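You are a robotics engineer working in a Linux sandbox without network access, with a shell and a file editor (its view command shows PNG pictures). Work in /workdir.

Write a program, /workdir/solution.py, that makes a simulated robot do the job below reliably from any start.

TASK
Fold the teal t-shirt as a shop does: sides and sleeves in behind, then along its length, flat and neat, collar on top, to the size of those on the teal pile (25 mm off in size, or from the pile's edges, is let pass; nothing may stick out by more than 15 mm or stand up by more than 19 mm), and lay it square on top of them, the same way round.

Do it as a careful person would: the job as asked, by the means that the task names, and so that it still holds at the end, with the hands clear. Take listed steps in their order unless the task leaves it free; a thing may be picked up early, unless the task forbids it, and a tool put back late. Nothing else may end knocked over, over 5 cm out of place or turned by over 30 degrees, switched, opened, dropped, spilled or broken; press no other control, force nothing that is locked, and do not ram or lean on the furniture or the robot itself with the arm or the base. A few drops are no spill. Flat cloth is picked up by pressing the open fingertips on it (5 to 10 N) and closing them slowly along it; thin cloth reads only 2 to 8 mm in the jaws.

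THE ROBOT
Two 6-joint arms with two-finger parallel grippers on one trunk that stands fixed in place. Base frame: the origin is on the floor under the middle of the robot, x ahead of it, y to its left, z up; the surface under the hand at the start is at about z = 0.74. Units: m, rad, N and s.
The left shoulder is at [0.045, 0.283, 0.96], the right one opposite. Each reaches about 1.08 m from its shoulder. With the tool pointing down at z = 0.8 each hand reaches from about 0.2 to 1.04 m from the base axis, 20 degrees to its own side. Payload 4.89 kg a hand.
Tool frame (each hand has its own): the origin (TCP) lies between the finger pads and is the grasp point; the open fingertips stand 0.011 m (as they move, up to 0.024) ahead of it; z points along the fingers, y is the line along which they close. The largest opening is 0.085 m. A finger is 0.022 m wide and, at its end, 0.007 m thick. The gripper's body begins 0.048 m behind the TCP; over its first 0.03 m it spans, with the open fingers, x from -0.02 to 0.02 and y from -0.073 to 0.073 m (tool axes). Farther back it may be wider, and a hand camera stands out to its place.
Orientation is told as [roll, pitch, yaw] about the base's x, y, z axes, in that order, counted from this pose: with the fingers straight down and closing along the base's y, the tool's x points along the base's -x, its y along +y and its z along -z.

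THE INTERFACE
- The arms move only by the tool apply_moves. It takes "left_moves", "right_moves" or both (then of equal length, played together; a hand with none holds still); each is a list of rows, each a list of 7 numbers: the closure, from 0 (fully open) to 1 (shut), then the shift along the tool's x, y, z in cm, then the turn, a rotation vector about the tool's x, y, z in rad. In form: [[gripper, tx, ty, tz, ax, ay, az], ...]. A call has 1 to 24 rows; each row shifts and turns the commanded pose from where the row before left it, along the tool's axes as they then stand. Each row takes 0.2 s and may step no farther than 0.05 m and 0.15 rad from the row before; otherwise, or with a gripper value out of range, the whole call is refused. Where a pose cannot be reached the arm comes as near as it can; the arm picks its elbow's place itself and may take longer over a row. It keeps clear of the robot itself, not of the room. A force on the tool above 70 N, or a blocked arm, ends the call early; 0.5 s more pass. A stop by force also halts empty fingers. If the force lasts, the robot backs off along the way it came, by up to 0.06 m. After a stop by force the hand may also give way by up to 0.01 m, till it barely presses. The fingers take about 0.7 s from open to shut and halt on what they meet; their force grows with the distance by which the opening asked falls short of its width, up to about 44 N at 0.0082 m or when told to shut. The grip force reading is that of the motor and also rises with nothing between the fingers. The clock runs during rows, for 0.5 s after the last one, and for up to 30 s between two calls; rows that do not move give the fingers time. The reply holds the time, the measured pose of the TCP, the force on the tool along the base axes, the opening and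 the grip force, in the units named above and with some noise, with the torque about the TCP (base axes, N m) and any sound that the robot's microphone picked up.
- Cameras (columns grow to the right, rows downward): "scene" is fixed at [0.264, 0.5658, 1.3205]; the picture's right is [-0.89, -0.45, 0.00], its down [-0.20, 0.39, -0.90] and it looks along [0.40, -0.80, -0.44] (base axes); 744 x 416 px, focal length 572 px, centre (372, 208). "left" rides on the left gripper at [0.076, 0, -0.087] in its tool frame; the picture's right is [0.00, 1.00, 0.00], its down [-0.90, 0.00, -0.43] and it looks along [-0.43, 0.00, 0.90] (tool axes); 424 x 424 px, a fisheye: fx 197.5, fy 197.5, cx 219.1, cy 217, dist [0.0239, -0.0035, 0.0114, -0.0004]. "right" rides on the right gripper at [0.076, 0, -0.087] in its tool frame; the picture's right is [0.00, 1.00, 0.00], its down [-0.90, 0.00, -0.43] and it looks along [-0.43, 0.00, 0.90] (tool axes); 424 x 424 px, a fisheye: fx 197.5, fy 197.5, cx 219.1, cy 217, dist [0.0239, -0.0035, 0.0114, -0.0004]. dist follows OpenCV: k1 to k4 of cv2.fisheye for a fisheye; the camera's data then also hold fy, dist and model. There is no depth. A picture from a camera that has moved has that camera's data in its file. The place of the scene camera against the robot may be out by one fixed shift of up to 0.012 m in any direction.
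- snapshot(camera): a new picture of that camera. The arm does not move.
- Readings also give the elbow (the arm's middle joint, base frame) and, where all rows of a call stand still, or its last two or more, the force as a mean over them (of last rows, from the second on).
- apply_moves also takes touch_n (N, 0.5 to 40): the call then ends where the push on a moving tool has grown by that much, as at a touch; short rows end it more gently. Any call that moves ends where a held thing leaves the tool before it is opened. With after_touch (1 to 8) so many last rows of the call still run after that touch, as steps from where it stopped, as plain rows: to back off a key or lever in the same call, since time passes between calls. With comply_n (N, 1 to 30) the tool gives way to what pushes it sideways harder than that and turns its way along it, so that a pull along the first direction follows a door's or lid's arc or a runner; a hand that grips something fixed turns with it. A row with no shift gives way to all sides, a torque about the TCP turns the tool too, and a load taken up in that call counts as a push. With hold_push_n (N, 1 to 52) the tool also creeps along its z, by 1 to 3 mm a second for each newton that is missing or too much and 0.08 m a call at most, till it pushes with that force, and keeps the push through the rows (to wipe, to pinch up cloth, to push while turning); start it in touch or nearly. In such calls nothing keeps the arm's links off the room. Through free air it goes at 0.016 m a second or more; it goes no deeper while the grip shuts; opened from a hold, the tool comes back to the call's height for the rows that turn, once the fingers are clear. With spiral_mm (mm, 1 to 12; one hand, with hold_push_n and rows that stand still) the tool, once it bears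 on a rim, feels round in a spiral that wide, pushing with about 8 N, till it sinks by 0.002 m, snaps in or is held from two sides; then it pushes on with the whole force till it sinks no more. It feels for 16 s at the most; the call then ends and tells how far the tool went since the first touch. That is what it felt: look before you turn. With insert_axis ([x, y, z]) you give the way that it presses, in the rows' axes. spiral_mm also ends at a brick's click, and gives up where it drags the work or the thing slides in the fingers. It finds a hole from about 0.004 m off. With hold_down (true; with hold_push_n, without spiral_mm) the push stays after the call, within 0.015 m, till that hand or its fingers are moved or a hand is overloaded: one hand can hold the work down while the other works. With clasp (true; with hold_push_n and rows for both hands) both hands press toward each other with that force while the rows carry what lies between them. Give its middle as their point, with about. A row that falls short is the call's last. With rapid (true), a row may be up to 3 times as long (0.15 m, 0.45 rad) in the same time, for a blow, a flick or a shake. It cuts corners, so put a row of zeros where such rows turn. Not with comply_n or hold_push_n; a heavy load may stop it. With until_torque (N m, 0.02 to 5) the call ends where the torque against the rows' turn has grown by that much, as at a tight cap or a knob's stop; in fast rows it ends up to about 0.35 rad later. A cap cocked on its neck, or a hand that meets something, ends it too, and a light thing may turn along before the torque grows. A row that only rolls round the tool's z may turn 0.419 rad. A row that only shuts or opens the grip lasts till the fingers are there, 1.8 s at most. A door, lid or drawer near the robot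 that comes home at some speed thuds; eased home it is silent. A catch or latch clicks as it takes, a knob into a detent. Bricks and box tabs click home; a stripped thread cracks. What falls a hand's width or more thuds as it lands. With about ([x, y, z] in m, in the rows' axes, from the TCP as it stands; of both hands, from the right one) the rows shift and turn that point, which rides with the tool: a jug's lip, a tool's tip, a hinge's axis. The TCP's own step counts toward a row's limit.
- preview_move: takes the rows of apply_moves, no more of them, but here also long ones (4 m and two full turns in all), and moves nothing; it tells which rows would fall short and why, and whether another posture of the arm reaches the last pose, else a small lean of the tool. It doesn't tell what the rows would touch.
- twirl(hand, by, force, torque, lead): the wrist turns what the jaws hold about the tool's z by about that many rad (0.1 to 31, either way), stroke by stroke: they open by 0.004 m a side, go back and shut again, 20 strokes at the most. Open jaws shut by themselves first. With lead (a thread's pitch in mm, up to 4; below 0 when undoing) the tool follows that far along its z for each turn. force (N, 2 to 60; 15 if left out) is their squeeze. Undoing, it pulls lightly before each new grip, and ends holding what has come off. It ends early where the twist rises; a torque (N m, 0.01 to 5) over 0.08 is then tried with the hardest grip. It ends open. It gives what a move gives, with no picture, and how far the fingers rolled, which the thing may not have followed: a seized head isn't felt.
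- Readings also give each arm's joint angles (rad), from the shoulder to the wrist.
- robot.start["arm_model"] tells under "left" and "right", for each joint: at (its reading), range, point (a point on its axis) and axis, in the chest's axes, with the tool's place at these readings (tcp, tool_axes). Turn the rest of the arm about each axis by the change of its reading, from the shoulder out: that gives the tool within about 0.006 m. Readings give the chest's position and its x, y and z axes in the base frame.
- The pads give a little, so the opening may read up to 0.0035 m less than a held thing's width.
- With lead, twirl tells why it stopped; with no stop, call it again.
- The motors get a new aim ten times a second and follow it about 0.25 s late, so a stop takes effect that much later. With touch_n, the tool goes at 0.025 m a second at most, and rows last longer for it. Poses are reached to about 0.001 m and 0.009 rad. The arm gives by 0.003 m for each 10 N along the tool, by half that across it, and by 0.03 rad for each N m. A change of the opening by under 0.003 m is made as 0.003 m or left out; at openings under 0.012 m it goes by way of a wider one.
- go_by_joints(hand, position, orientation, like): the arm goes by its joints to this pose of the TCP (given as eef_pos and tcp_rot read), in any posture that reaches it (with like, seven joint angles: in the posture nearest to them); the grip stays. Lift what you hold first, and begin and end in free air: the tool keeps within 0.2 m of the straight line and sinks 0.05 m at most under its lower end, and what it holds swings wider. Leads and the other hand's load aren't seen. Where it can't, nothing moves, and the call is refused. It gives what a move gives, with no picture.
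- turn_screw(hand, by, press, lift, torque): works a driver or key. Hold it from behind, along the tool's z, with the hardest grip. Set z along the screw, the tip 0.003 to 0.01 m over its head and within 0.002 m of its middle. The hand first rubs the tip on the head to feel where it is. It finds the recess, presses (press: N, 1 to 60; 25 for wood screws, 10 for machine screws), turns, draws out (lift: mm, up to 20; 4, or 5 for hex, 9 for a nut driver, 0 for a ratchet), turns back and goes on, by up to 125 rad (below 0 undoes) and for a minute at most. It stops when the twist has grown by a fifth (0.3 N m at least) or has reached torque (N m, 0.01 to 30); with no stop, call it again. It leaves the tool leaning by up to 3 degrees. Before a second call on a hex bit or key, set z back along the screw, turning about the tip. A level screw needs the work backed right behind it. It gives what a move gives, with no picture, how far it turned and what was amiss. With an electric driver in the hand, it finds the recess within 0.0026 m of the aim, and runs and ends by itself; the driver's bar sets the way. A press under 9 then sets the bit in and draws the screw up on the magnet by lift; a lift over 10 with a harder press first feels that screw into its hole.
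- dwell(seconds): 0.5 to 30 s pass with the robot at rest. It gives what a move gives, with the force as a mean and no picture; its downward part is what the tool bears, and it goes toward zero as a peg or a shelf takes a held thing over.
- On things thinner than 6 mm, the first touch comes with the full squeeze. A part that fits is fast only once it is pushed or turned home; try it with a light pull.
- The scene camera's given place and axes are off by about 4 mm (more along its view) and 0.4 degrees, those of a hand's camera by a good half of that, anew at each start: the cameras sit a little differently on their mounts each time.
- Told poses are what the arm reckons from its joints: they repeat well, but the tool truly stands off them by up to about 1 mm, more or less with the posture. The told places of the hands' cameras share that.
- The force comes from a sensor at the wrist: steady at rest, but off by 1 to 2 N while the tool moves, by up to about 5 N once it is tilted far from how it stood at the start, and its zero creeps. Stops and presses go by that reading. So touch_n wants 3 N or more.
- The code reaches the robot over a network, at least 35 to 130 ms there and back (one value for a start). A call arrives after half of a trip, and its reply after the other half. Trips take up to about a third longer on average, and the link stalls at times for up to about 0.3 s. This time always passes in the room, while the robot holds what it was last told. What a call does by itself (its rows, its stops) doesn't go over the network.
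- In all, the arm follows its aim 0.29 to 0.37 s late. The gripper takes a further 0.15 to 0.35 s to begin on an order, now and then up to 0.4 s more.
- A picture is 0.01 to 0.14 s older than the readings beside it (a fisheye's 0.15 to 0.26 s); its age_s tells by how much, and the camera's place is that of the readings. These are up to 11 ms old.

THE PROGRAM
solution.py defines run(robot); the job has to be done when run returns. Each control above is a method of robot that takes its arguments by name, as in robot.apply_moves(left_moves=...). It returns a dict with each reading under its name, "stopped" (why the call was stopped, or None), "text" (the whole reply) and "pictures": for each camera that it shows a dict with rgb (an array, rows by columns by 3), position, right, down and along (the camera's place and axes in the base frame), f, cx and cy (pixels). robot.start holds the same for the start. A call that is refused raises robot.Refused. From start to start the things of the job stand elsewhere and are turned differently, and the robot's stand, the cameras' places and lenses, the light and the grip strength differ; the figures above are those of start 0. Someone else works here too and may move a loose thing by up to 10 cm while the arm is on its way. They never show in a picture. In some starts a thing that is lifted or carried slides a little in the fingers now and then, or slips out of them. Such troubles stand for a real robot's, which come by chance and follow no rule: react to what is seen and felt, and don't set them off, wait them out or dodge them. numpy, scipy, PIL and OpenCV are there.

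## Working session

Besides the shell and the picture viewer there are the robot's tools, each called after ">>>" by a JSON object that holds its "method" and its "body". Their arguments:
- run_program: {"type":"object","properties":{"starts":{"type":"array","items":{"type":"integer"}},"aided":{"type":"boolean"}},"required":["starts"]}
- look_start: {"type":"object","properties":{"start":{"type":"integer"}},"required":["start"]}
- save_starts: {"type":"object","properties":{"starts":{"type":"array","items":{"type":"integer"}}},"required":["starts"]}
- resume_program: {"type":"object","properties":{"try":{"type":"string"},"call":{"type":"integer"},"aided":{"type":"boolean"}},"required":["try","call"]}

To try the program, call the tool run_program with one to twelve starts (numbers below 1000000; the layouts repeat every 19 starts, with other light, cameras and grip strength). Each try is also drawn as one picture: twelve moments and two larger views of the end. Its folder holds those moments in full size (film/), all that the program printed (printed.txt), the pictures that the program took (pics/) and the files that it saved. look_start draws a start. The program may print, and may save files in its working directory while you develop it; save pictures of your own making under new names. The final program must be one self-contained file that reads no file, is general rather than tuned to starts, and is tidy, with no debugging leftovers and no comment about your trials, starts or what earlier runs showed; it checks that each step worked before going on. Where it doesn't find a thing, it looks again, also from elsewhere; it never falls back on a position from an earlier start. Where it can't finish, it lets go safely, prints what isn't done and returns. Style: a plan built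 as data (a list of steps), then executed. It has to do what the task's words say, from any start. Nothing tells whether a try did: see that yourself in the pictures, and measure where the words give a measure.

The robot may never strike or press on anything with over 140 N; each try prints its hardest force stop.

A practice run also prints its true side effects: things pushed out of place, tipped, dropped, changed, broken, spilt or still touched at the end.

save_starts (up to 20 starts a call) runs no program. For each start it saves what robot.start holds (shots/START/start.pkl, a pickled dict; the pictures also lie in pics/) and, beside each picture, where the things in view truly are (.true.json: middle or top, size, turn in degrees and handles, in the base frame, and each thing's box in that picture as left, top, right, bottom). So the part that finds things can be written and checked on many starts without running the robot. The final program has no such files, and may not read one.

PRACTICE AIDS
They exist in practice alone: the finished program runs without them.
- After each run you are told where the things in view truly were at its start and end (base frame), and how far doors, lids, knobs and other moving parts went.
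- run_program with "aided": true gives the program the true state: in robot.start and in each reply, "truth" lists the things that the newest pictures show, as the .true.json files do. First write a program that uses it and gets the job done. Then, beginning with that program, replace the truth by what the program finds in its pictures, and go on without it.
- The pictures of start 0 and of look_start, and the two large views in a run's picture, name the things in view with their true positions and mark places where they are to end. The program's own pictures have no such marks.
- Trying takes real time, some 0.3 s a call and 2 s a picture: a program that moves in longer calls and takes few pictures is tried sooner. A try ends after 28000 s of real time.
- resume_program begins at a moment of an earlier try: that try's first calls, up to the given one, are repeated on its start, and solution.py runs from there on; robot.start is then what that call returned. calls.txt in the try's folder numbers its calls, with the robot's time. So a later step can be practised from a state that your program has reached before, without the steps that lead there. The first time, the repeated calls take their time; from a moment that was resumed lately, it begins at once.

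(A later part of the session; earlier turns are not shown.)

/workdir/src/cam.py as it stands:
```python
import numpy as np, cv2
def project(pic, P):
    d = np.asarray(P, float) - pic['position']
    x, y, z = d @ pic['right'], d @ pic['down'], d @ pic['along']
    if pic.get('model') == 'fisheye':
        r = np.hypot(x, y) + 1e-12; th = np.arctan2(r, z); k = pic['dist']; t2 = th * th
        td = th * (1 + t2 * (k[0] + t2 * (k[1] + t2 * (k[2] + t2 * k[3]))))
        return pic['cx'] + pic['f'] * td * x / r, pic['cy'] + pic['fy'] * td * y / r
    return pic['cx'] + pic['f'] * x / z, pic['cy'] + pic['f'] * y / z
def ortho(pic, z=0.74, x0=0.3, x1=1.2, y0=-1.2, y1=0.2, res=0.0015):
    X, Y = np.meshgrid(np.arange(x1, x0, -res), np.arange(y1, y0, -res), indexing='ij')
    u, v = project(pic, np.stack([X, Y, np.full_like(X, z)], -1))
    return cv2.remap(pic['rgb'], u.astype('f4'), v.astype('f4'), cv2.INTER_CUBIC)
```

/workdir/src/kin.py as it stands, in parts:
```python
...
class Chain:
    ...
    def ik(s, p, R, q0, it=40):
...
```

View /workdir/tmp/a.png

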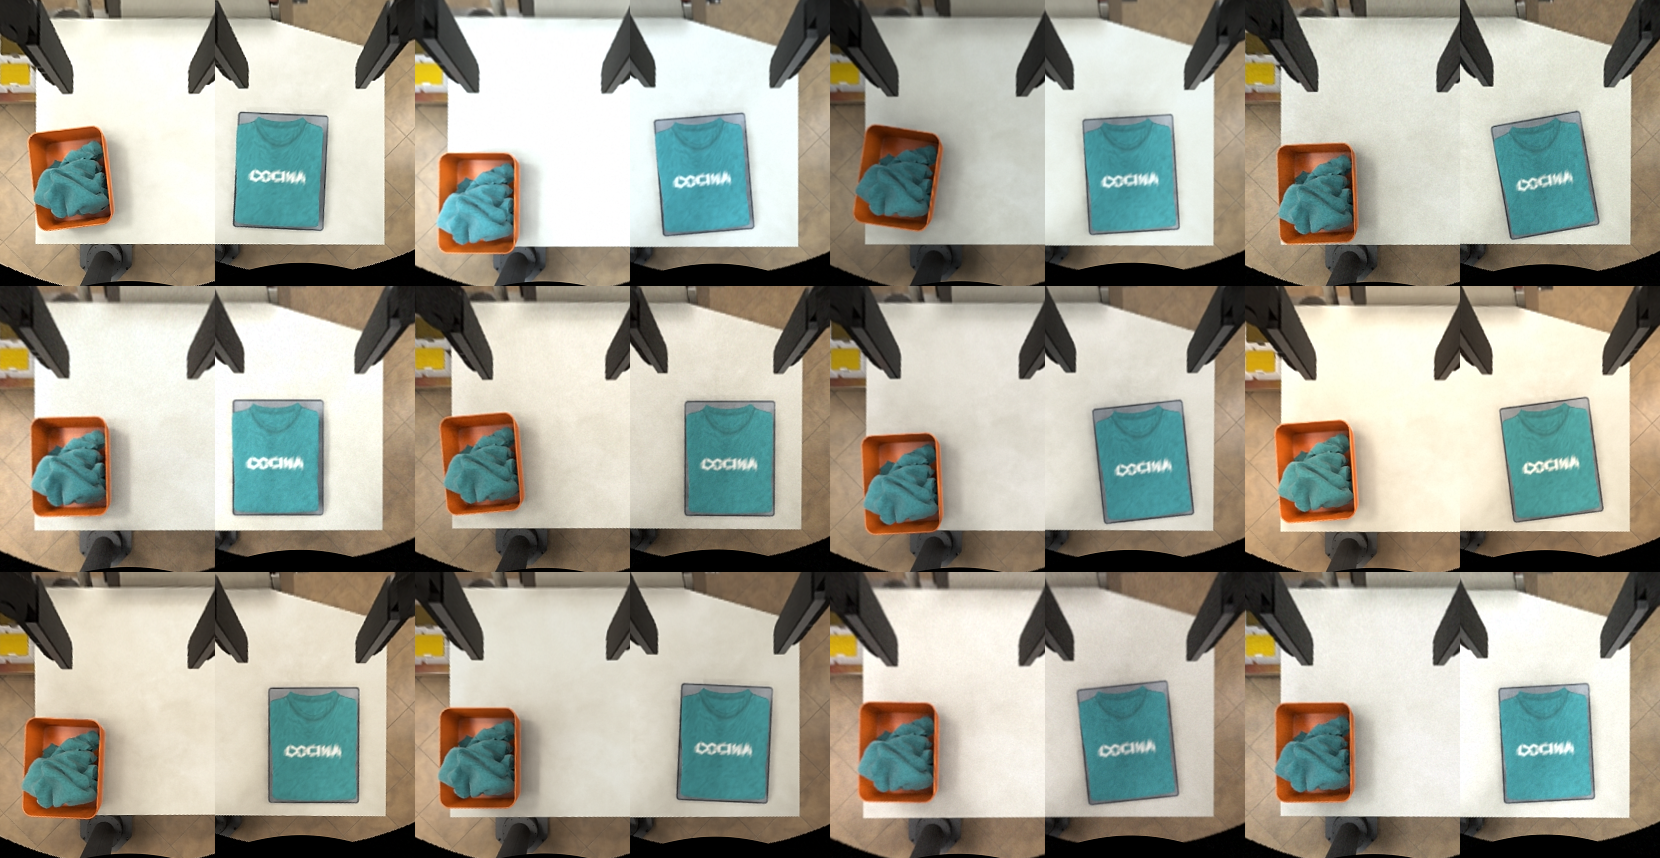

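```bash
cd /workdir; python3 -c "import mujoco; print(mujoco.__version__)"; cat > src/base.py <<'EOF'
import numpy as np, cv2, pickle, time
from scipy.spatial.transform import Rotation as Rot
R0 = np.diag([-1., 1., -1.])
HANDS=('left','right')
def rpy(r, p, y): return Rot.from_euler('xyz', [r, p, y]).as_matrix() @ R0
def down(yaw=0., pitch=0., roll=0.): return rpy(roll, pitch, yaw)
def tip_ahead(gap): return 0.024 - 0.0572 + np.sqrt(0.0572**2 - (gap/2-0.0053)**2)
class Arms:
    def __init__(s, robot):
        s.robot = robot; s.last = robot.start; s.grip = {}
        s.pos = {}; s.rot = {}; s.t0=time.time()
        for h in HANDS:
            s.sync(h); s.grip[h] = 0. if s.last[h + '_finger_gap'] > 0.03 else 1.
    def sync(s, h):
        s.pos[h] = np.array(s.last[h + '_eef_pos']); s.rot[h] = rpy(*s.last[h + '_tcp_rot'])
    def play(s, legs, **kw):
        # leg: dict(left=(p,R,g), right=..., step=, n=)
        rows={h:[] for h in HANDS}; used=set()
        for leg in legs:
            tg={}; n=leg.get('n',1); step=leg.get('step',0.13)
            for h in HANDS:
                p,R,g=(tuple(leg.get(h,()))+(None,)*3)[:3]
                if h in leg: used.add(h)
                p=s.pos[h] if p is None else np.array(p,float); R=s.rot[h] if R is None else R; g=s.grip[h] if g is None else g
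                rv=Rot.from_matrix(s.rot[h].T@R).as_rotvec(); tg[h]=(p,R,g,rv)
                n=max(n,int(np.ceil(np.linalg.norm(p-s.pos[h])/step)),int(np.ceil(np.linalg.norm(rv)/(2.9*step))) if step>0.05 else int(np.ceil(np.linalg.norm(rv)/0.14)))
            for h in HANDS:
                p,R,g,rv=tg[h]
                for i in range(n):
                    Ri=s.rot[h]@Rot.from_rotvec(rv*i/n).as_matrix()
                    rows[h].append([float(g)]+list(100*Ri.T@(p-s.pos[h])/n)+list(rv/n))
                s.pos[h],s.rot[h],s.grip[h]=p,R,g
        N=len(rows['left']); t=s.last['time_s']
        for i in range(0,N,24):
            part={h:rows[h][i:i+24] for h in used}
            A=np.array(sum(part.values(),[])); k=dict(kw)
            if np.linalg.norm(A[:,1:4],axis=1).max()>4.9 or np.linalg.norm(A[:,4:],axis=1).max()>0.149: k['rapid']=True
            s.last=s.robot.apply_moves(**{h+'_moves':part[h] for h in used},**k)
            if s.last['stopped']: break
        r=s.last
        for h in used:
            err=np.linalg.norm(s.pos[h]-r[h+'_eef_pos'])
            print('%5.1f %4d rows %d dt %.1f'%(r['time_s'],time.time()-s.t0,N,r['time_s']-t),h,r[h+'_eef_pos'],'err %.4f'%err,r[h+'_force'],r[h+'_finger_gap'],r[h+'_grasp_force'],r['stopped'] or '',[l for l in r['text'].split('\n') if not any(l.startswith(q) for q in ('left_','right_','time_s','chest')) and 'joints allow' not in l] or '')
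            if r['stopped'] or err>0.012: s.sync(h)
        return r
EOF
cat src/base.py > solution.py; cat >> solution.py <<'EOF'
def run(robot):
    a = Arms(robot); shots = []
    def snap(c='right'):
        r = robot.snapshot(camera=c); shots.append(r['pictures'][c]); print([(x['name'][:6],x['centre'],x.get('yaw')) for x in r['truth'] if x['name']!='teal t-shirt']); return r['truth']
    R=lambda *x,**k: dict(right=x,**k)
    a.play([R((0.72,-0.75,1.1),down())]); T=snap()
    tray=[x for x in T if x['name']=='uniform tray'][0]
    a.play([R((0.6,-0.4,0.80),down(),0.5)])
    a.play([R((0.6,-0.4,0.765),step=0.04)])
    for z in (0.763,0.761,0.759): a.play([R((0.6,-0.4,z))])
    a.play([R((0.6,-0.4,0.7601),None,0.75),R((0.6,-0.4,0.7602),None,1.0),R((0.6,-0.4,0.7603),None,1.0)])
    a.play([R((0.6,-0.4,0.7603),None,1.0)])
    a.play([R((0.6,-0.4,0.80),None,0.)])
    a.play([R((0.6,-0.4,0.80),None,1.)])
    a.play([R((0.6,-0.4,0.80),None,0.5),R((0.6,-0.4,0.80),None,0.5)])
    a.play([R((0.6,-0.4,1.2),None,0.5,step=0.145)])
    a.play([R((0.6,-0.8,1.2),None,0.5,step=0.1)])
    a.play([R((0.6,-0.4,1.2),None,0.5,step=0.045)])
    a.play([R((0.6,-0.4,1.0),down(-1.5),0.5)])
    # push tray
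    c=np.array(tray['centre']); yaw=np.radians(tray['yaw']+90); u=np.array([-np.sin(yaw),np.cos(yaw),0])
    p=c-u*(0.1575+0.025); p[2]=0.7535
    a.play([R(p+[0,0,0.15],down(yaw-np.pi/2),0.)]); a.play([R(p,step=0.04)]); snap()
    a.play([R(p+u*0.05,step=0.01)]);a.play([R(p+u*0.25,step=0.03)]); snap()
    a.play([R(p+u*0.24),R(p+u*0.24+[0,0,0.1]),R((0.72,-0.6,1.1),down())]); snap()
    a.play([R((0.85,-0.7,1.0),down(0,-0.5))]); snap()
    pickle.dump(shots, open('shots.pkl', 'wb'))
EOF
```

```text
3.10.0
```

>>> {"method": "run_program", "body": {"starts": [1,6], "aided": true}}

```text
start 1: the program ran to its end; ended at 35 s after 26 calls; force stops 0; side effects: pile tray was pushed out of place; picture: runs/005_start1/film.png
truly, at the start (base frame, m): teal t-shirt middle [0.601, -0.038, 0.788], its own corners (two of the hem, then the upper outer ends) [[0.621, -0.131, 0.748], [0.581, -0.03, 0.745], [0.74, -0.102, 0.756], [0.55, -0.114, 0.745]], the middle of its top edge [0.62, 0.076, 0.748], 12% lying open; laundry basket middle [0.623, -0.028, 0.782], turned -83.0 degrees
truly, at the end (base frame, m): teal t-shirt middle [0.601, -0.038, 0.788], its own corners (two of the hem, then the upper outer ends) [[0.621, -0.131, 0.748], [0.581, -0.03, 0.745], [0.74, -0.102, 0.756], [0.55, -0.114, 0.745]], the middle of its top edge [0.62, 0.076, 0.748], 12% lying open; folded teal t-shirt middle [0.669, -0.489, 0.773], turned -93.0 degrees; folded teal t-shirt middle [0.677, -0.495, 0.753], turned -94.0 degrees; uniform tray middle [0.668, -0.491, 0.745], turned -93.0 degrees; laundry basket middle [0.623, -0.028, 0.782], turned -83.0 degrees
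6002, -0.3995, 0.7656] err 0.0008 [-0.5, -0.2, 0.6] 0.0421 0.0  
  5.1    9 rows 1 dt 0.9 right [0.6004, -0.3997, 0.7631] err 0.0005 [-0.8, -0.1, 0.8] 0.0421 0.0  
  6.0   11 rows 1 dt 0.9 right [0.6003, -0.3997, 0.7624] err 0.0015 [-1.9, -0.5, 4.2] 0.0425 0.2  
  7.0   13 rows 1 dt 1.0 right [0.6003, -0.3997, 0.7623] err 0.0033 [-3.0, -0.2, 8.4] 0.0425 0.7  
  9.0   16 rows 3 dt 2.0 right [0.5997, -0.3994, 0.764] err 0.0038 [-3.4, 0.7, 10.5] 0.0 26.0  
  9.9   17 rows 1 dt 0.9 right [0.5997, -0.3994, 0.764] err 0.0038 [-3.4, 0.6, 10.5] 0.0 25.4  
 11.6   20 rows 1 dt 1.7 right [0.6, -0.3998, 0.8002] err 0.0003 [-0.2, 0.3, -0.1] 0.0853 0.0  
 13.7   23 rows 1 dt 2.1 right [0.6, -0.3998, 0.8002] err 0.0003 [-0.2, 0.0, 0.0] 0.0 25.8  
 15.4   26 rows 2 dt 1.7 right [0.6, -0.3998, 0.8002] err 0.0003 [-0.2, 0.2, -0.1] 0.0428 0.1  
 16.9   27 rows 3 dt 1.5 right [0.6004, -0.3994, 1.1989] err 0.0013 [-0.2, 0.2, -0.1] 0.0428 0.2  
 18.6   31 rows 4 dt 1.7 right [0.6002, -0.8008, 1.1994] err 0.0010 [0.0, 0.2, 0.6] 0.0428 0.1  
 21.1   34 rows 9 dt 2.5 right [0.6004, -0.4002, 1.1997] err 0.0005 [-0.6, 0.3, 0.3] 0.0428 0.0  
 22.7   36 rows 4 dt 1.6 right [0.6005, -0.4002, 1.001] err 0.0011 [0.3, -0.2, 0.2] 0.0428 0.1  
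 25.2   40 rows 4 dt 2.5 right [0.6453, -0.9067, 0.9044] err 0.0021 [-0.2, 0.4, 0.3] 0.085 0.0  
 27.7   44 rows 4 dt 2.5 right [0.6444, -0.9072, 0.7534] err 0.0010 [0.0, 0.1, 0.8] 0.085 0.1  
[('folded', [0.664, -0.728, 0.753], -93.0), ('unifor', [0.653, -0.725, 0.745], -93.0), ('folded', [0.654, -0.722, 0.773], -92.0), ('laundr', [0.623, -0.028, 0.782], -83.0)]
 29.5   50 rows 5 dt 1.8 right [0.6462, -0.8601, 0.7533] err 0.0028 [-1.5, -7.3, 0.1] 0.085 0.0  
 31.7   56 rows 7 dt 2.2 right [0.6569, -0.6599, 0.754] err 0.0024 [-1.2, -7.7, 0.6] 0.085 0.1  
[('folded', [0.677, -0.495, 0.753], -94.0), ('unifor', [0.668, -0.491, 0.745], -93.0), ('folded', [0.669, -0.489, 0.773], -93.0), ('laundr', [0.623, -0.028, 0.782], -83.0)]
 33.9   62 rows 7 dt 2.2 right [0.7206, -0.5998, 1.1] err 0.0006 [-0.8, -0.1, 0.1] 0.085 0.0  
[('folded', [0.669, -0.489, 0.773], -93.0), ('folded', [0.677, -0.495, 0.753], -94.0), ('unifor', [0.668, -0.491, 0.745], -93.0), ('laundr', [0.623, -0.028, 0.782], -83.0)]
 35.3   66 rows 2 dt 1.4 right [0.85, -0.6997, 0.9998] err 0.0004 [-1.3, 0.4, 1.5] 0.085 0.1  
[('folded', [0.669, -0.489, 0.773], -93.0), ('folded', [0.677, -0.495, 0.753], -94.0), ('unifor', [0.668, -0.491, 0.745], -93.0), ('laundr', [0.623, -0.028, 0.782], -83.0)]

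start 6: the program ran to its end; ended at 39 s after 26 calls; force stops 0; side effects: pile tray was pushed out of place; picture: runs/005_start6/film.png
truly, at the start (base frame, m): teal t-shirt middle [0.599, -0.021, 0.788], its own corners (two of the hem, then the upper outer ends) [[0.615, -0.115, 0.748], [0.579, -0.012, 0.746], [0.736, -0.09, 0.756], [0.545, -0.096, 0.745]], the middle of its top edge [0.622, 0.092, 0.748], 12% lying open; laundry basket middle [0.621, -0.011, 0.782], turned -85.0 degrees
truly, at the end (base frame, m): teal t-shirt middle [0.599, -0.021, 0.788], its own corners (two of the hem, then the upper outer ends) [[0.615, -0.115, 0.748], [0.579, -0.012, 0.746], [0.736, -0.09, 0.756], [0.545, -0.096, 0.745]], the middle of its top edge [0.622, 0.092, 0.748], 12% lying open; folded teal t-shirt middle [0.647, -0.599, 0.773], turned -90.0 degrees; folded teal t-shirt middle [0.656, -0.602, 0.753], turned -91.0 degrees; uniform tray middle [0.646, -0.602, 0.745], turned -90.0 degrees; laundry basket middle [0.621, -0.011, 0.782], turned -85.0 degrees
 0.7652] err 0.0009 [0.2, 0.0, -0.2] 0.0422 0.0  
  7.3   12 rows 1 dt 0.8 right [0.6004, -0.3995, 0.7634] err 0.0008 [0.1, -0.4, 0.3] 0.0422 0.1  
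  8.2   14 rows 1 dt 0.9 right [0.6007, -0.3994, 0.7624] err 0.0017 [-0.1, -0.3, 2.6] 0.0422 0.4  
  9.1   15 rows 1 dt 0.9 right [0.6007, -0.3993, 0.7623] err 0.0034 [-2.2, -0.5, 7.7] 0.0429 0.6  
 11.3   18 rows 3 dt 2.2 right [0.5997, -0.4, 0.764] err 0.0037 [-3.2, 1.9, 11.0] 0.0 18.4  
 12.2   21 rows 1 dt 0.9 right [0.5997, -0.4, 0.764] err 0.0037 [-2.8, 1.9, 10.8] 0.0 18.3  
 13.7   23 rows 1 dt 1.5 right [0.6001, -0.3997, 0.8005] err 0.0006 [0.0, -0.2, -0.1] 0.0851 0.1  
 15.3   25 rows 1 dt 1.6 right [0.6001, -0.3996, 0.8005] err 0.0006 [0.2, 0.2, -0.4] 0.0 19.1  
 17.2   27 rows 2 dt 1.9 right [0.6001, -0.3996, 0.8005] err 0.0006 [-0.1, 0.0, -0.3] 0.0422 0.0  
 18.4   30 rows 3 dt 1.2 right [0.6002, -0.3999, 1.1998] err 0.0003 [-0.4, -0.5, -1.2] 0.0422 0.0  
 20.7   33 rows 4 dt 2.3 right [0.6003, -0.7986, 1.2007] err 0.0016 [0.2, -0.1, -0.3] 0.0422 0.1  
 24.1   38 rows 9 dt 3.4 right [0.6002, -0.4004, 1.2] err 0.0004 [0.0, -0.5, -0.1] 0.0422 0.1  
 25.5   40 rows 4 dt 1.4 right [0.6008, -0.4004, 1.0009] err 0.0013 [0.3, -0.4, 0.0] 0.0422 0.0  
 28.1   44 rows 5 dt 2.6 right [0.6463, -1.0161, 0.9048] err 0.0023 [0.3, -0.5, 0.0] 0.0848 0.0  
 30.5   47 rows 4 dt 2.4 right [0.6447, -1.0178, 0.7537] err 0.0005 [0.4, 0.1, -0.3] 0.0848 0.1  
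[('folded', [0.655, -0.835, 0.753], -91.0), ('unifor', [0.645, -0.835, 0.745], -90.0), ('folded', [0.646, -0.832, 0.773], -90.0), ('laundr', [0.621, -0.011, 0.782], -85.0)]
 32.4   55 rows 6 dt 1.9 right [0.6443, -0.9699, 0.7547] err 0.0028 [-0.3, -6.1, -1.1] 0.0848 0.0  
 34.4   62 rows 7 dt 2.0 right [0.6447, -0.7707, 0.7546] err 0.0034 [-0.9, -7.7, 2.3] 0.0851 0.3  
[('folded', [0.656, -0.602, 0.753], -91.0), ('unifor', [0.646, -0.602, 0.745], -90.0), ('folded', [0.647, -0.599, 0.773], -90.0), ('laundr', [0.621, -0.011, 0.782], -85.0)]
 36.5   67 rows 7 dt 2.1 right [0.7202, -0.6004, 1.0998] err 0.0005 [0.1, 0.0, -0.9] 0.0848 0.1  
[('folded', [0.647, -0.599, 0.773], -90.0), ('folded', [0.656, -0.602, 0.753], -91.0), ('unifor', [0.646, -0.602, 0.745], -90.0), ('laundr', [0.621, -0.011, 0.782], -85.0)]
 38.5   72 rows 2 dt 2.0 right [0.8501, -0.6999, 1.001] err 0.0010 [0.5, 0.2, 0.4] 0.0848 0.1  
[('folded', [0.647, -0.599, 0.773], -90.0), ('folded', [0.656, -0.602, 0.753], -91.0), ('unifor', [0.646, -0.602, 0.745], -90.0), ('laundr', [0.621, -0.011, 0.782], -85.0)]
```

```bash
cd /workdir; cat runs/005_start1/printed.txt | cut -c1-250
```

```text
  1.6    2 rows 4 dt 1.6 right [0.7193, -0.7501, 1.1003] err 0.0008 [0.0, -0.5, 0.2] 0.0853 0.1  
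[('folded', [0.654, -0.722, 0.773], -92.0), ('folded', [0.664, -0.728, 0.753], -93.0), ('unifor', [0.653, -0.725, 0.745], -93.0), ('laundr', [0.623, -0.028, 0.782], -83.0)]
  3.2    7 rows 4 dt 1.6 right [0.6, -0.4, 0.8003] err 0.0003 [-0.1, -0.1, 0.3] 0.0421 0.0  
  4.2    8 rows 1 dt 1.0 right [0.6002, -0.3995, 0.7656] err 0.0008 [-0.5, -0.2, 0.6] 0.0421 0.0  
  5.1    9 rows 1 dt 0.9 right [0.6004, -0.3997, 0.7631] err 0.0005 [-0.8, -0.1, 0.8] 0.0421 0.0  
  6.0   11 rows 1 dt 0.9 right [0.6003, -0.3997, 0.7624] err 0.0015 [-1.9, -0.5, 4.2] 0.0425 0.2  
  7.0   13 rows 1 dt 1.0 right [0.6003, -0.3997, 0.7623] err 0.0033 [-3.0, -0.2, 8.4] 0.0425 0.7  
  9.0   16 rows 3 dt 2.0 right [0.5997, -0.3994, 0.764] err 0.0038 [-3.4, 0.7, 10.5] 0.0 26.0  
  9.9   17 rows 1 dt 0.9 right [0.5997, -0.3994, 0.764] err 0.0038 [-3.4, 0.6, 10.5] 0.0 25.4  
 11.6   20 rows 1 dt 1.7 right [0.6, -0.3998, 0.8002] err 0.0003 [-0.2, 0.3, -0.1] 0.0853 0.0  
 13.7   23 rows 1 dt 2.1 right [0.6, -0.3998, 0.8002] err 0.0003 [-0.2, 0.0, 0.0] 0.0 25.8  
 15.4   26 rows 2 dt 1.7 right [0.6, -0.3998, 0.8002] err 0.0003 [-0.2, 0.2, -0.1] 0.0428 0.1  
 16.9   27 rows 3 dt 1.5 right [0.6004, -0.3994, 1.1989] err 0.0013 [-0.2, 0.2, -0.1] 0.0428 0.2  
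 18.6   31 rows 4 dt 1.7 right [0.6002, -0.8008, 1.1994] err 0.0010 [0.0, 0.2, 0.6] 0.0428 0.1  
 21.1   34 rows 9 dt 2.5 right [0.6004, -0.4002, 1.1997] err 0.0005 [-0.6, 0.3, 0.3] 0.0428 0.0  
 22.7   36 rows 4 dt 1.6 right [0.6005, -0.4002, 1.001] err 0.0011 [0.3, -0.2, 0.2] 0.0428 0.1  
 25.2   40 rows 4 dt 2.5 right [0.6453, -0.9067, 0.9044] err 0.0021 [-0.2, 0.4, 0.3] 0.085 0.0  
 27.7   44 rows 4 dt 2.5 right [0.6444, -0.9072, 0.7534] err 0.0010 [0.0, 0.1, 0.8] 0.085 0.1  
[('folded', [0.664, -0.728, 0.753], -93.0), ('unifor', [0.653, -0.725, 0.745], -93.0), ('folded', [0.654, -0.722, 0.773], -92.0), ('laundr', [0.623, -0.028, 0.782], -83.0)]
 29.5   50 rows 5 dt 1.8 right [0.6462, -0.8601, 0.7533] err 0.0028 [-1.5, -7.3, 0.1] 0.085 0.0  
 31.7   56 rows 7 dt 2.2 right [0.6569, -0.6599, 0.754] err 0.0024 [-1.2, -7.7, 0.6] 0.085 0.1  
[('folded', [0.677, -0.495, 0.753], -94.0), ('unifor', [0.668, -0.491, 0.745], -93.0), ('folded', [0.669, -0.489, 0.773], -93.0), ('laundr', [0.623, -0.028, 0.782], -83.0)]
 33.9   62 rows 7 dt 2.2 right [0.7206, -0.5998, 1.1] err 0.0006 [-0.8, -0.1, 0.1] 0.085 0.0  
[('folded', [0.669, -0.489, 0.773], -93.0), ('folded', [0.677, -0.495, 0.753], -94.0), ('unifor', [0.668, -0.491, 0.745], -93.0), ('laundr', [0.623, -0.028, 0.782], -83.0)]
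 35.3   66 rows 2 dt 1.4 right [0.85, -0.6997, 0.9998] err 0.0004 [-1.3, 0.4, 1.5] 0.085 0.1  
[('folded', [0.669, -0.489, 0.773], -93.0), ('folded', [0.677, -0.495, 0.753], -94.0), ('unifor', [0.668, -0.491, 0.745], -93.0), ('laundr', [0.623, -0.028, 0.782], -83.0)]
```

```bash
cd /workdir
cat > src/exp1.py <<'EOF'
BASE={'left':np.array([0.06,0.42]),'right':np.array([0.06,-0.42])}
def outward(h,p,tilt):
    d=np.array(p[:2])-BASE[h]; return rpy(0,-tilt,np.arctan2(d[1],d[0]))
def teal(rgb):
    f=cv2.GaussianBlur(rgb.astype('f4'),(0,0),0.8); r,g,b=f[...,0],f[...,1],f[...,2]
    return (r<0.76*np.minimum(g,b))&(g>25)&(np.abs(g-b)<0.3*g)
def cloth_pts(pic,ymin):
    res=0.003; o=ortho(pic,0.746,0.3,1.2,ymin,0.2,res); m=teal(o).astype('u1')
    n,lab,st,_=cv2.connectedComponentsWithStats(m); k=1+np.argmax(st[1:,4]); i,j=np.nonzero(lab==k)
    return np.stack([1.2-i*res,0.2-j*res],1)
def run(robot):
    a = Arms(robot); shots = []
    def snap(c,tag=''):
        r = robot.snapshot(camera=c); T={x['name']:x for x in r.get('truth',[])}; t=T.get('teal t-shirt',{})
        shots.append((tag,r['pictures'][c],T,dict(a.pos))); pickle.dump(shots, open('shots.pkl', 'wb'))
        print('  SNAP',tag,c,t.get('own_corners'),t.get('neck'),t.get('lies_open')); return r['pictures'][c],T
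    R=lambda *x,**k: dict(right=x,**k); L=lambda *x,**k: dict(left=x,**k)
    V=lambda p,z: np.array([p[0],p[1],z]); Z=np.array([0,0,1.])
    var=int(round(robot.start['left_eef_pos'][0]*1e4))%2; print('var',var)
    def pinch(h,tip,d):
        # d: inward
        c=d if var==0 else np.array([-d[1],d[0]]); p=tip+d*(0.015 if var==0 else 0.025); gap=0.055
        yaw=np.arctan2(c[1],c[0])-np.pi/2; v=p-BASE[h]; az=np.arctan2(v[1],v[0]); yaw=az+(yaw-az+np.pi/2)%np.pi-np.pi/2
        Rm=down(yaw); z=lambda g:0.74+tip_ahead(g)-0.002
        a.play([{h:(V(p,0.82),Rm,1-gap/0.085)},{h:(V(p,z(gap)+0.012),)},{h:(V(p,z(gap)),)}]); snap(h,'pre')
        a.play([{h:(V(p,z(g)),Rm,1-g/0.085)} for g in (0.035,0.015,0.0)]); snap(h,'shut')
        return p
    a.play([R((0.72,-0.7,1.1),down())]); _,T=snap('right')
    tray=T['uniform tray']; c=np.array(tray['centre']); yaw=np.radians(tray['yaw']+90); u=np.array([-np.sin(yaw),np.cos(yaw),0])
    p=V(c+u*(0.1575+0.025),0.7535); e=p-u*(0.014+c[1]+0.9)
    a.play([R(p+0.1*Z,down(yaw+np.pi/2),0.),R(p,step=0.04),R(e,step=0.03),R(e+u*0.01),R(e+u*0.01+0.15*Z),R((0.62,-0.3,1.05),down())]); _,T=snap('right')
    b=T['laundry basket']; bc=np.array(b['centre']); yaw=np.radians(b['yaw']+90); u=np.array([-np.sin(yaw),np.cos(yaw),0])
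    s=np.array(T['teal t-shirt']['centre'])
    a.play([L(V(s,1.0),down()),L(V(s,0.9)),L(V(s,0.83),step=0.04),L(None,None,1.)])
    rim=V(bc-u*0.108,0.81)
    a.play([L(V(s,1.05)),L((0.55,0.05,1.35),outward('left',(0.55,0.05),0.9)),R(rim+0.08*Z,down(yaw),0.4),R(rim,step=0.04),R(None,None,1.)])
    a.play([R(rim+0.004*Z),R((0.9,-0.4,0.814),down(-np.pi/2),step=0.08),R((0.905,-0.72,0.814),step=0.08),R((0.905,-0.72,0.81)),R(None,None,0.4),R((0.9,-0.72,0.92)),
        dict(right=((0.68,-0.6,1.1),down(),0.),left=((0.58,-0.3,1.3),outward('left',(0.58,-0.3),1.2)))]); snap('scene')
    a.play([L((0.6,0.1,0.92),outward('left',(0.6,0.1),0.3),step=0.08),R((0.68,-0.35,1.05))])
    pic,T=snap('right','drag1'); P=cloth_pts(pic,-0.7); d=a.pos['left'][:2]-P[np.argmax(np.linalg.norm(P-a.pos['left'][:2],axis=1))]; d/=np.linalg.norm(d)
    tip=P[np.argsort(P@d)[:6]].mean(0); print('tip',tip)
    p=pinch('right',tip,d)
    a.play([dict(left=(None,None,0.),right=(V(p,0.85),)),L((0.55,0.35,1.05),down()),R((0.58,-0.15,1.3),outward('right',(0.58,-0.15),0.9)),R((0.52,-0.02,1.72),outward('right',(0.52,-0.02),1.6)),R(None,n=3)]); snap('scene','hang2'); snap('left','hang2')
    a.play([R((0.6,-0.72,1.22),outward('right',(0.6,-0.72),0.7),step=0.08),L((0.68,0.0,1.05),down())])
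    pic,T=snap('left','drag2'); P=cloth_pts(pic,-0.45); d=a.pos['right'][:2]-P[np.argmax(np.linalg.norm(P-a.pos['right'][:2],axis=1))]; d/=np.linalg.norm(d)
    tip=P[np.argsort(P@d)[:6]].mean(0); print('tip',tip)
    p=pinch('left',tip,d)
    D=0.76
    def both(x,z,D,tilt,**k): return dict(left=((x,-0.27+D/2,z),rpy(0,-tilt,-0.5)),right=((x,-0.27-D/2,z),rpy(0,-tilt,0.3)),**k)
    a.play([dict(left=(V(p,0.95),),right=((0.62,-0.62,1.25),)),both(0.7,1.38,D,1.1)])
    f0=a.last['left_force'][1]-a.last['right_force'][1]
    while D<1.05:
        D+=0.04; r=a.play([both(0.7,1.38,D,1.1)]); f=(r['right_force'][1]-r['left_force'][1])/2; print('D',D,f)
        if f>2.0: break
    snap('scene','diag'); snap('left','diag'); snap('right','diag')
    a.play([both(0.88,1.33,D,1.2),both(0.44,0.80,D,0.3,step=0.08),dict(left=(None,None,0.),right=(None,None,0.)),both(0.44,0.92,D,0.3),dict(left=((0.6,0.3,1.1),down()),right=((0.72,-0.3,1.15),down()))])
    snap('right','laid'); snap('scene','laid')
EOF
cat > mock0.py <<'EOF'
# kinematic dry run
import sys,pickle,json,numpy as np; sys.path.insert(0,'src')
from kin import Chain; from scipy.spatial.transform import Rotation as Rot
R0=np.diag([-1.,1,-1])
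class Robot:
    class Refused(Exception): pass
    def __init__(s,n=1):
        s.start=pickle.load(open(f'shots/{n}/start.pkl','rb')); s.t=0
        s.C={h:Chain(s.start['arm_model'][h],np.array(s.start['chest position'])) for h in ('left','right')}
        s.q={h:c.at.copy() for h,c in s.C.items()}; s.p={h:np.array(s.start[h+'_eef_pos']) for h in s.C}; s.R={h:R0.copy() for h in s.C}
        s.sh=pickle.load(open(f'runs/004_start{n}/shots.pkl','rb'))
    def apply_moves(s,rapid=False,**k):
        r=dict(stopped=None,text='')
        for h in s.C:
            rows=k.get(h+'_moves',[]); assert len(rows)<=24
            for w in rows:
                w=np.array(w); assert np.linalg.norm(w[1:4])<=(15 if rapid else 5) and np.linalg.norm(w[4:])<=(.45 if rapid else .15),w
                s.p[h]=s.p[h]+s.R[h]@w[1:4]/100; s.R[h]=s.R[h]@Rot.from_rotvec(w[4:]).as_matrix()
                s.q[h],ok=s.C[h].ik(s.p[h],s.R[h],s.q[h])
                if not ok: print('!!UNREACH',h,s.p[h].round(2),s.q[h].round(2))
            r.update({h+'_eef_pos':list(map(float,s.p[h].round(3))),h+'_tcp_rot':list(Rot.from_matrix(s.R[h]@R0).as_euler('xyz')),h+'_force':[0,0,0],h+'_finger_gap':0.003,h+'_grasp_force':0})
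        s.t+=0.7+0.2*max(len(v) for kk,v in k.items() if 'moves' in kk); r['time_s']=s.t
        return r
    def snapshot(s,camera): return dict(pictures={camera:s.sh[0][0]},truth=s.sh[0][1]+s.sh[1][1])
import os; os.chdir('tmp'); sys.path.insert(0,'..'); import solution; os.chdir('..'); r=Robot(); os.chdir('tmp'); solution.run(r)
EOF
cat src/base.py src/cam.py src/exp1.py > solution.py; python3 mock0.py | grep -v SNAP | cut -c1-100
```

```text
var 0
  1.5    0 rows 4 dt 1.5 right [0.72, -0.7, 1.1] err 0.0000 [0, 0, 0] 0.003 0  ['']
  6.8    0 rows 23 dt 5.3 right [0.62, -0.3, 1.05] err 0.0000 [0, 0, 0] 0.003 0  ['']
  8.9    0 rows 7 dt 2.1 left [0.601, -0.038, 0.829] err 0.0010 [0, 0, 0] 0.003 0  ['']
 11.6    0 rows 10 dt 2.7 left [0.55, 0.049, 1.35] err 0.0010 [0, 0, 0] 0.003 0  ['']
 11.6    0 rows 10 dt 2.7 right [0.636, -0.135, 0.81] err 0.0003 [0, 0, 0] 0.003 0  ['']
 16.7    0 rows 22 dt 5.1 left [0.58, -0.3, 1.299] err 0.0010 [0, 0, 0] 0.003 0  ['']
 16.7    0 rows 22 dt 5.1 right [0.68, -0.6, 1.1] err 0.0000 [0, 0, 0] 0.003 0  ['']
 19.2    0 rows 9 dt 2.5 left [0.6, 0.1, 0.92] err 0.0000 [0, 0, 0] 0.003 0  ['']
 19.2    0 rows 9 dt 2.5 right [0.68, -0.35, 1.05] err 0.0000 [0, 0, 0] 0.003 0  ['']
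tip [ 0.7375 -0.0965]
 20.9    0 rows 5 dt 1.7 right [0.728, -0.084, 0.757] err 0.0012 [0, 0, 0] 0.003 0  ['']
 22.2    0 rows 3 dt 1.3 right [0.728, -0.084, 0.761] err 0.0013 [0, 0, 0] 0.003 0  ['']
 25.9    0 rows 15 dt 3.7 left [0.55, 0.35, 1.05] err 0.0000 [0, 0, 0] 0.003 0  ['']
 25.9    0 rows 15 dt 3.7 right [0.521, -0.02, 1.72] err 0.0010 [0, 0, 0] 0.003 0  ['']
 29.4    0 rows 14 dt 3.5 left [0.68, 0.0, 1.049] err 0.0010 [0, 0, 0] 0.003 0  ['']
 29.4    0 rows 14 dt 3.5 right [0.6, -0.72, 1.22] err 0.0000 [0, 0, 0] 0.003 0  ['']
tip [0.5545 0.123 ]
 31.1    0 rows 5 dt 1.7 left [0.555, 0.109, 0.757] err 0.0011 [0, 0, 0] 0.003 0  ['']
 32.4    0 rows 3 dt 1.3 left [0.555, 0.109, 0.761] err 0.0013 [0, 0, 0] 0.003 0  ['']
 34.3    0 rows 6 dt 1.9 left [0.7, 0.109, 1.38] err 0.0010 [0, 0, 0] 0.003 0  ['']
 34.3    0 rows 6 dt 1.9 right [0.701, -0.65, 1.38] err 0.0010 [0, 0, 0] 0.003 0  ['']
 35.2    0 rows 1 dt 0.9 left [0.7, 0.129, 1.38] err 0.0010 [0, 0, 0] 0.003 0  ['']
 35.2    0 rows 1 dt 0.9 right [0.701, -0.67, 1.38] err 0.0010 [0, 0, 0] 0.003 0  ['']
D 0.8 0.0
 36.1    0 rows 1 dt 0.9 left [0.7, 0.149, 1.38] err 0.0010 [0, 0, 0] 0.003 0  ['']
 36.1    0 rows 1 dt 0.9 right [0.701, -0.69, 1.38] err 0.0010 [0, 0, 0] 0.003 0  ['']
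D 0.8400000000000001 0.0
 37.0    0 rows 1 dt 0.9 left [0.7, 0.169, 1.38] err 0.0010 [0, 0, 0] 0.003 0  ['']
 37.0    0 rows 1 dt 0.9 right [0.701, -0.71, 1.38] err 0.0010 [0, 0, 0] 0.003 0  ['']
D 0.8800000000000001 0.0
 37.9    0 rows 1 dt 0.9 left [0.7, 0.189, 1.38] err 0.0010 [0, 0, 0] 0.003 0  ['']
 37.9    0 rows 1 dt 0.9 right [0.701, -0.73, 1.38] err 0.0010 [0, 0, 0] 0.003 0  ['']
D 0.9200000000000002 0.0
 38.8    0 rows 1 dt 0.9 left [0.7, 0.209, 1.38] err 0.0010 [0, 0, 0] 0.003 0  ['']
 38.8    0 rows 1 dt 0.9 right [0.701, -0.75, 1.38] err 0.0010 [0, 0, 0] 0.003 0  ['']
D 0.9600000000000002 0.0
 39.7    0 rows 1 dt 0.9 left [0.7, 0.229, 1.38] err 0.0010 [0, 0, 0] 0.003 0  ['']
 39.7    0 rows 1 dt 0.9 right [0.701, -0.77, 1.38] err 0.0010 [0, 0, 0] 0.003 0  ['']
D 1.0000000000000002 0.0
 40.6    0 rows 1 dt 0.9 left [0.7, 0.249, 1.38] err 0.0010 [0, 0, 0] 0.003 0  ['']
 40.6    0 rows 1 dt 0.9 right [0.701, -0.79, 1.38] err 0.0010 [0, 0, 0] 0.003 0  ['']
D 1.0400000000000003 0.0
 41.5    0 rows 1 dt 0.9 left [0.7, 0.269, 1.38] err 0.0010 [0, 0, 0] 0.003 0  ['']
 41.5    0 rows 1 dt 0.9 right [0.701, -0.81, 1.38] err 0.0010 [0, 0, 0] 0.003 0  ['']
D 1.0800000000000003 0.0
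 45.8    0 rows 18 dt 4.3 left [0.6, 0.3, 1.1] err 0.0000 [0, 0, 0] 0.003 0  ['']
 45.8    0 rows 18 dt 4.3 right [0.72, -0.3, 1.15] err 0.0000 [0, 0, 0] 0.003 0  ['']
```

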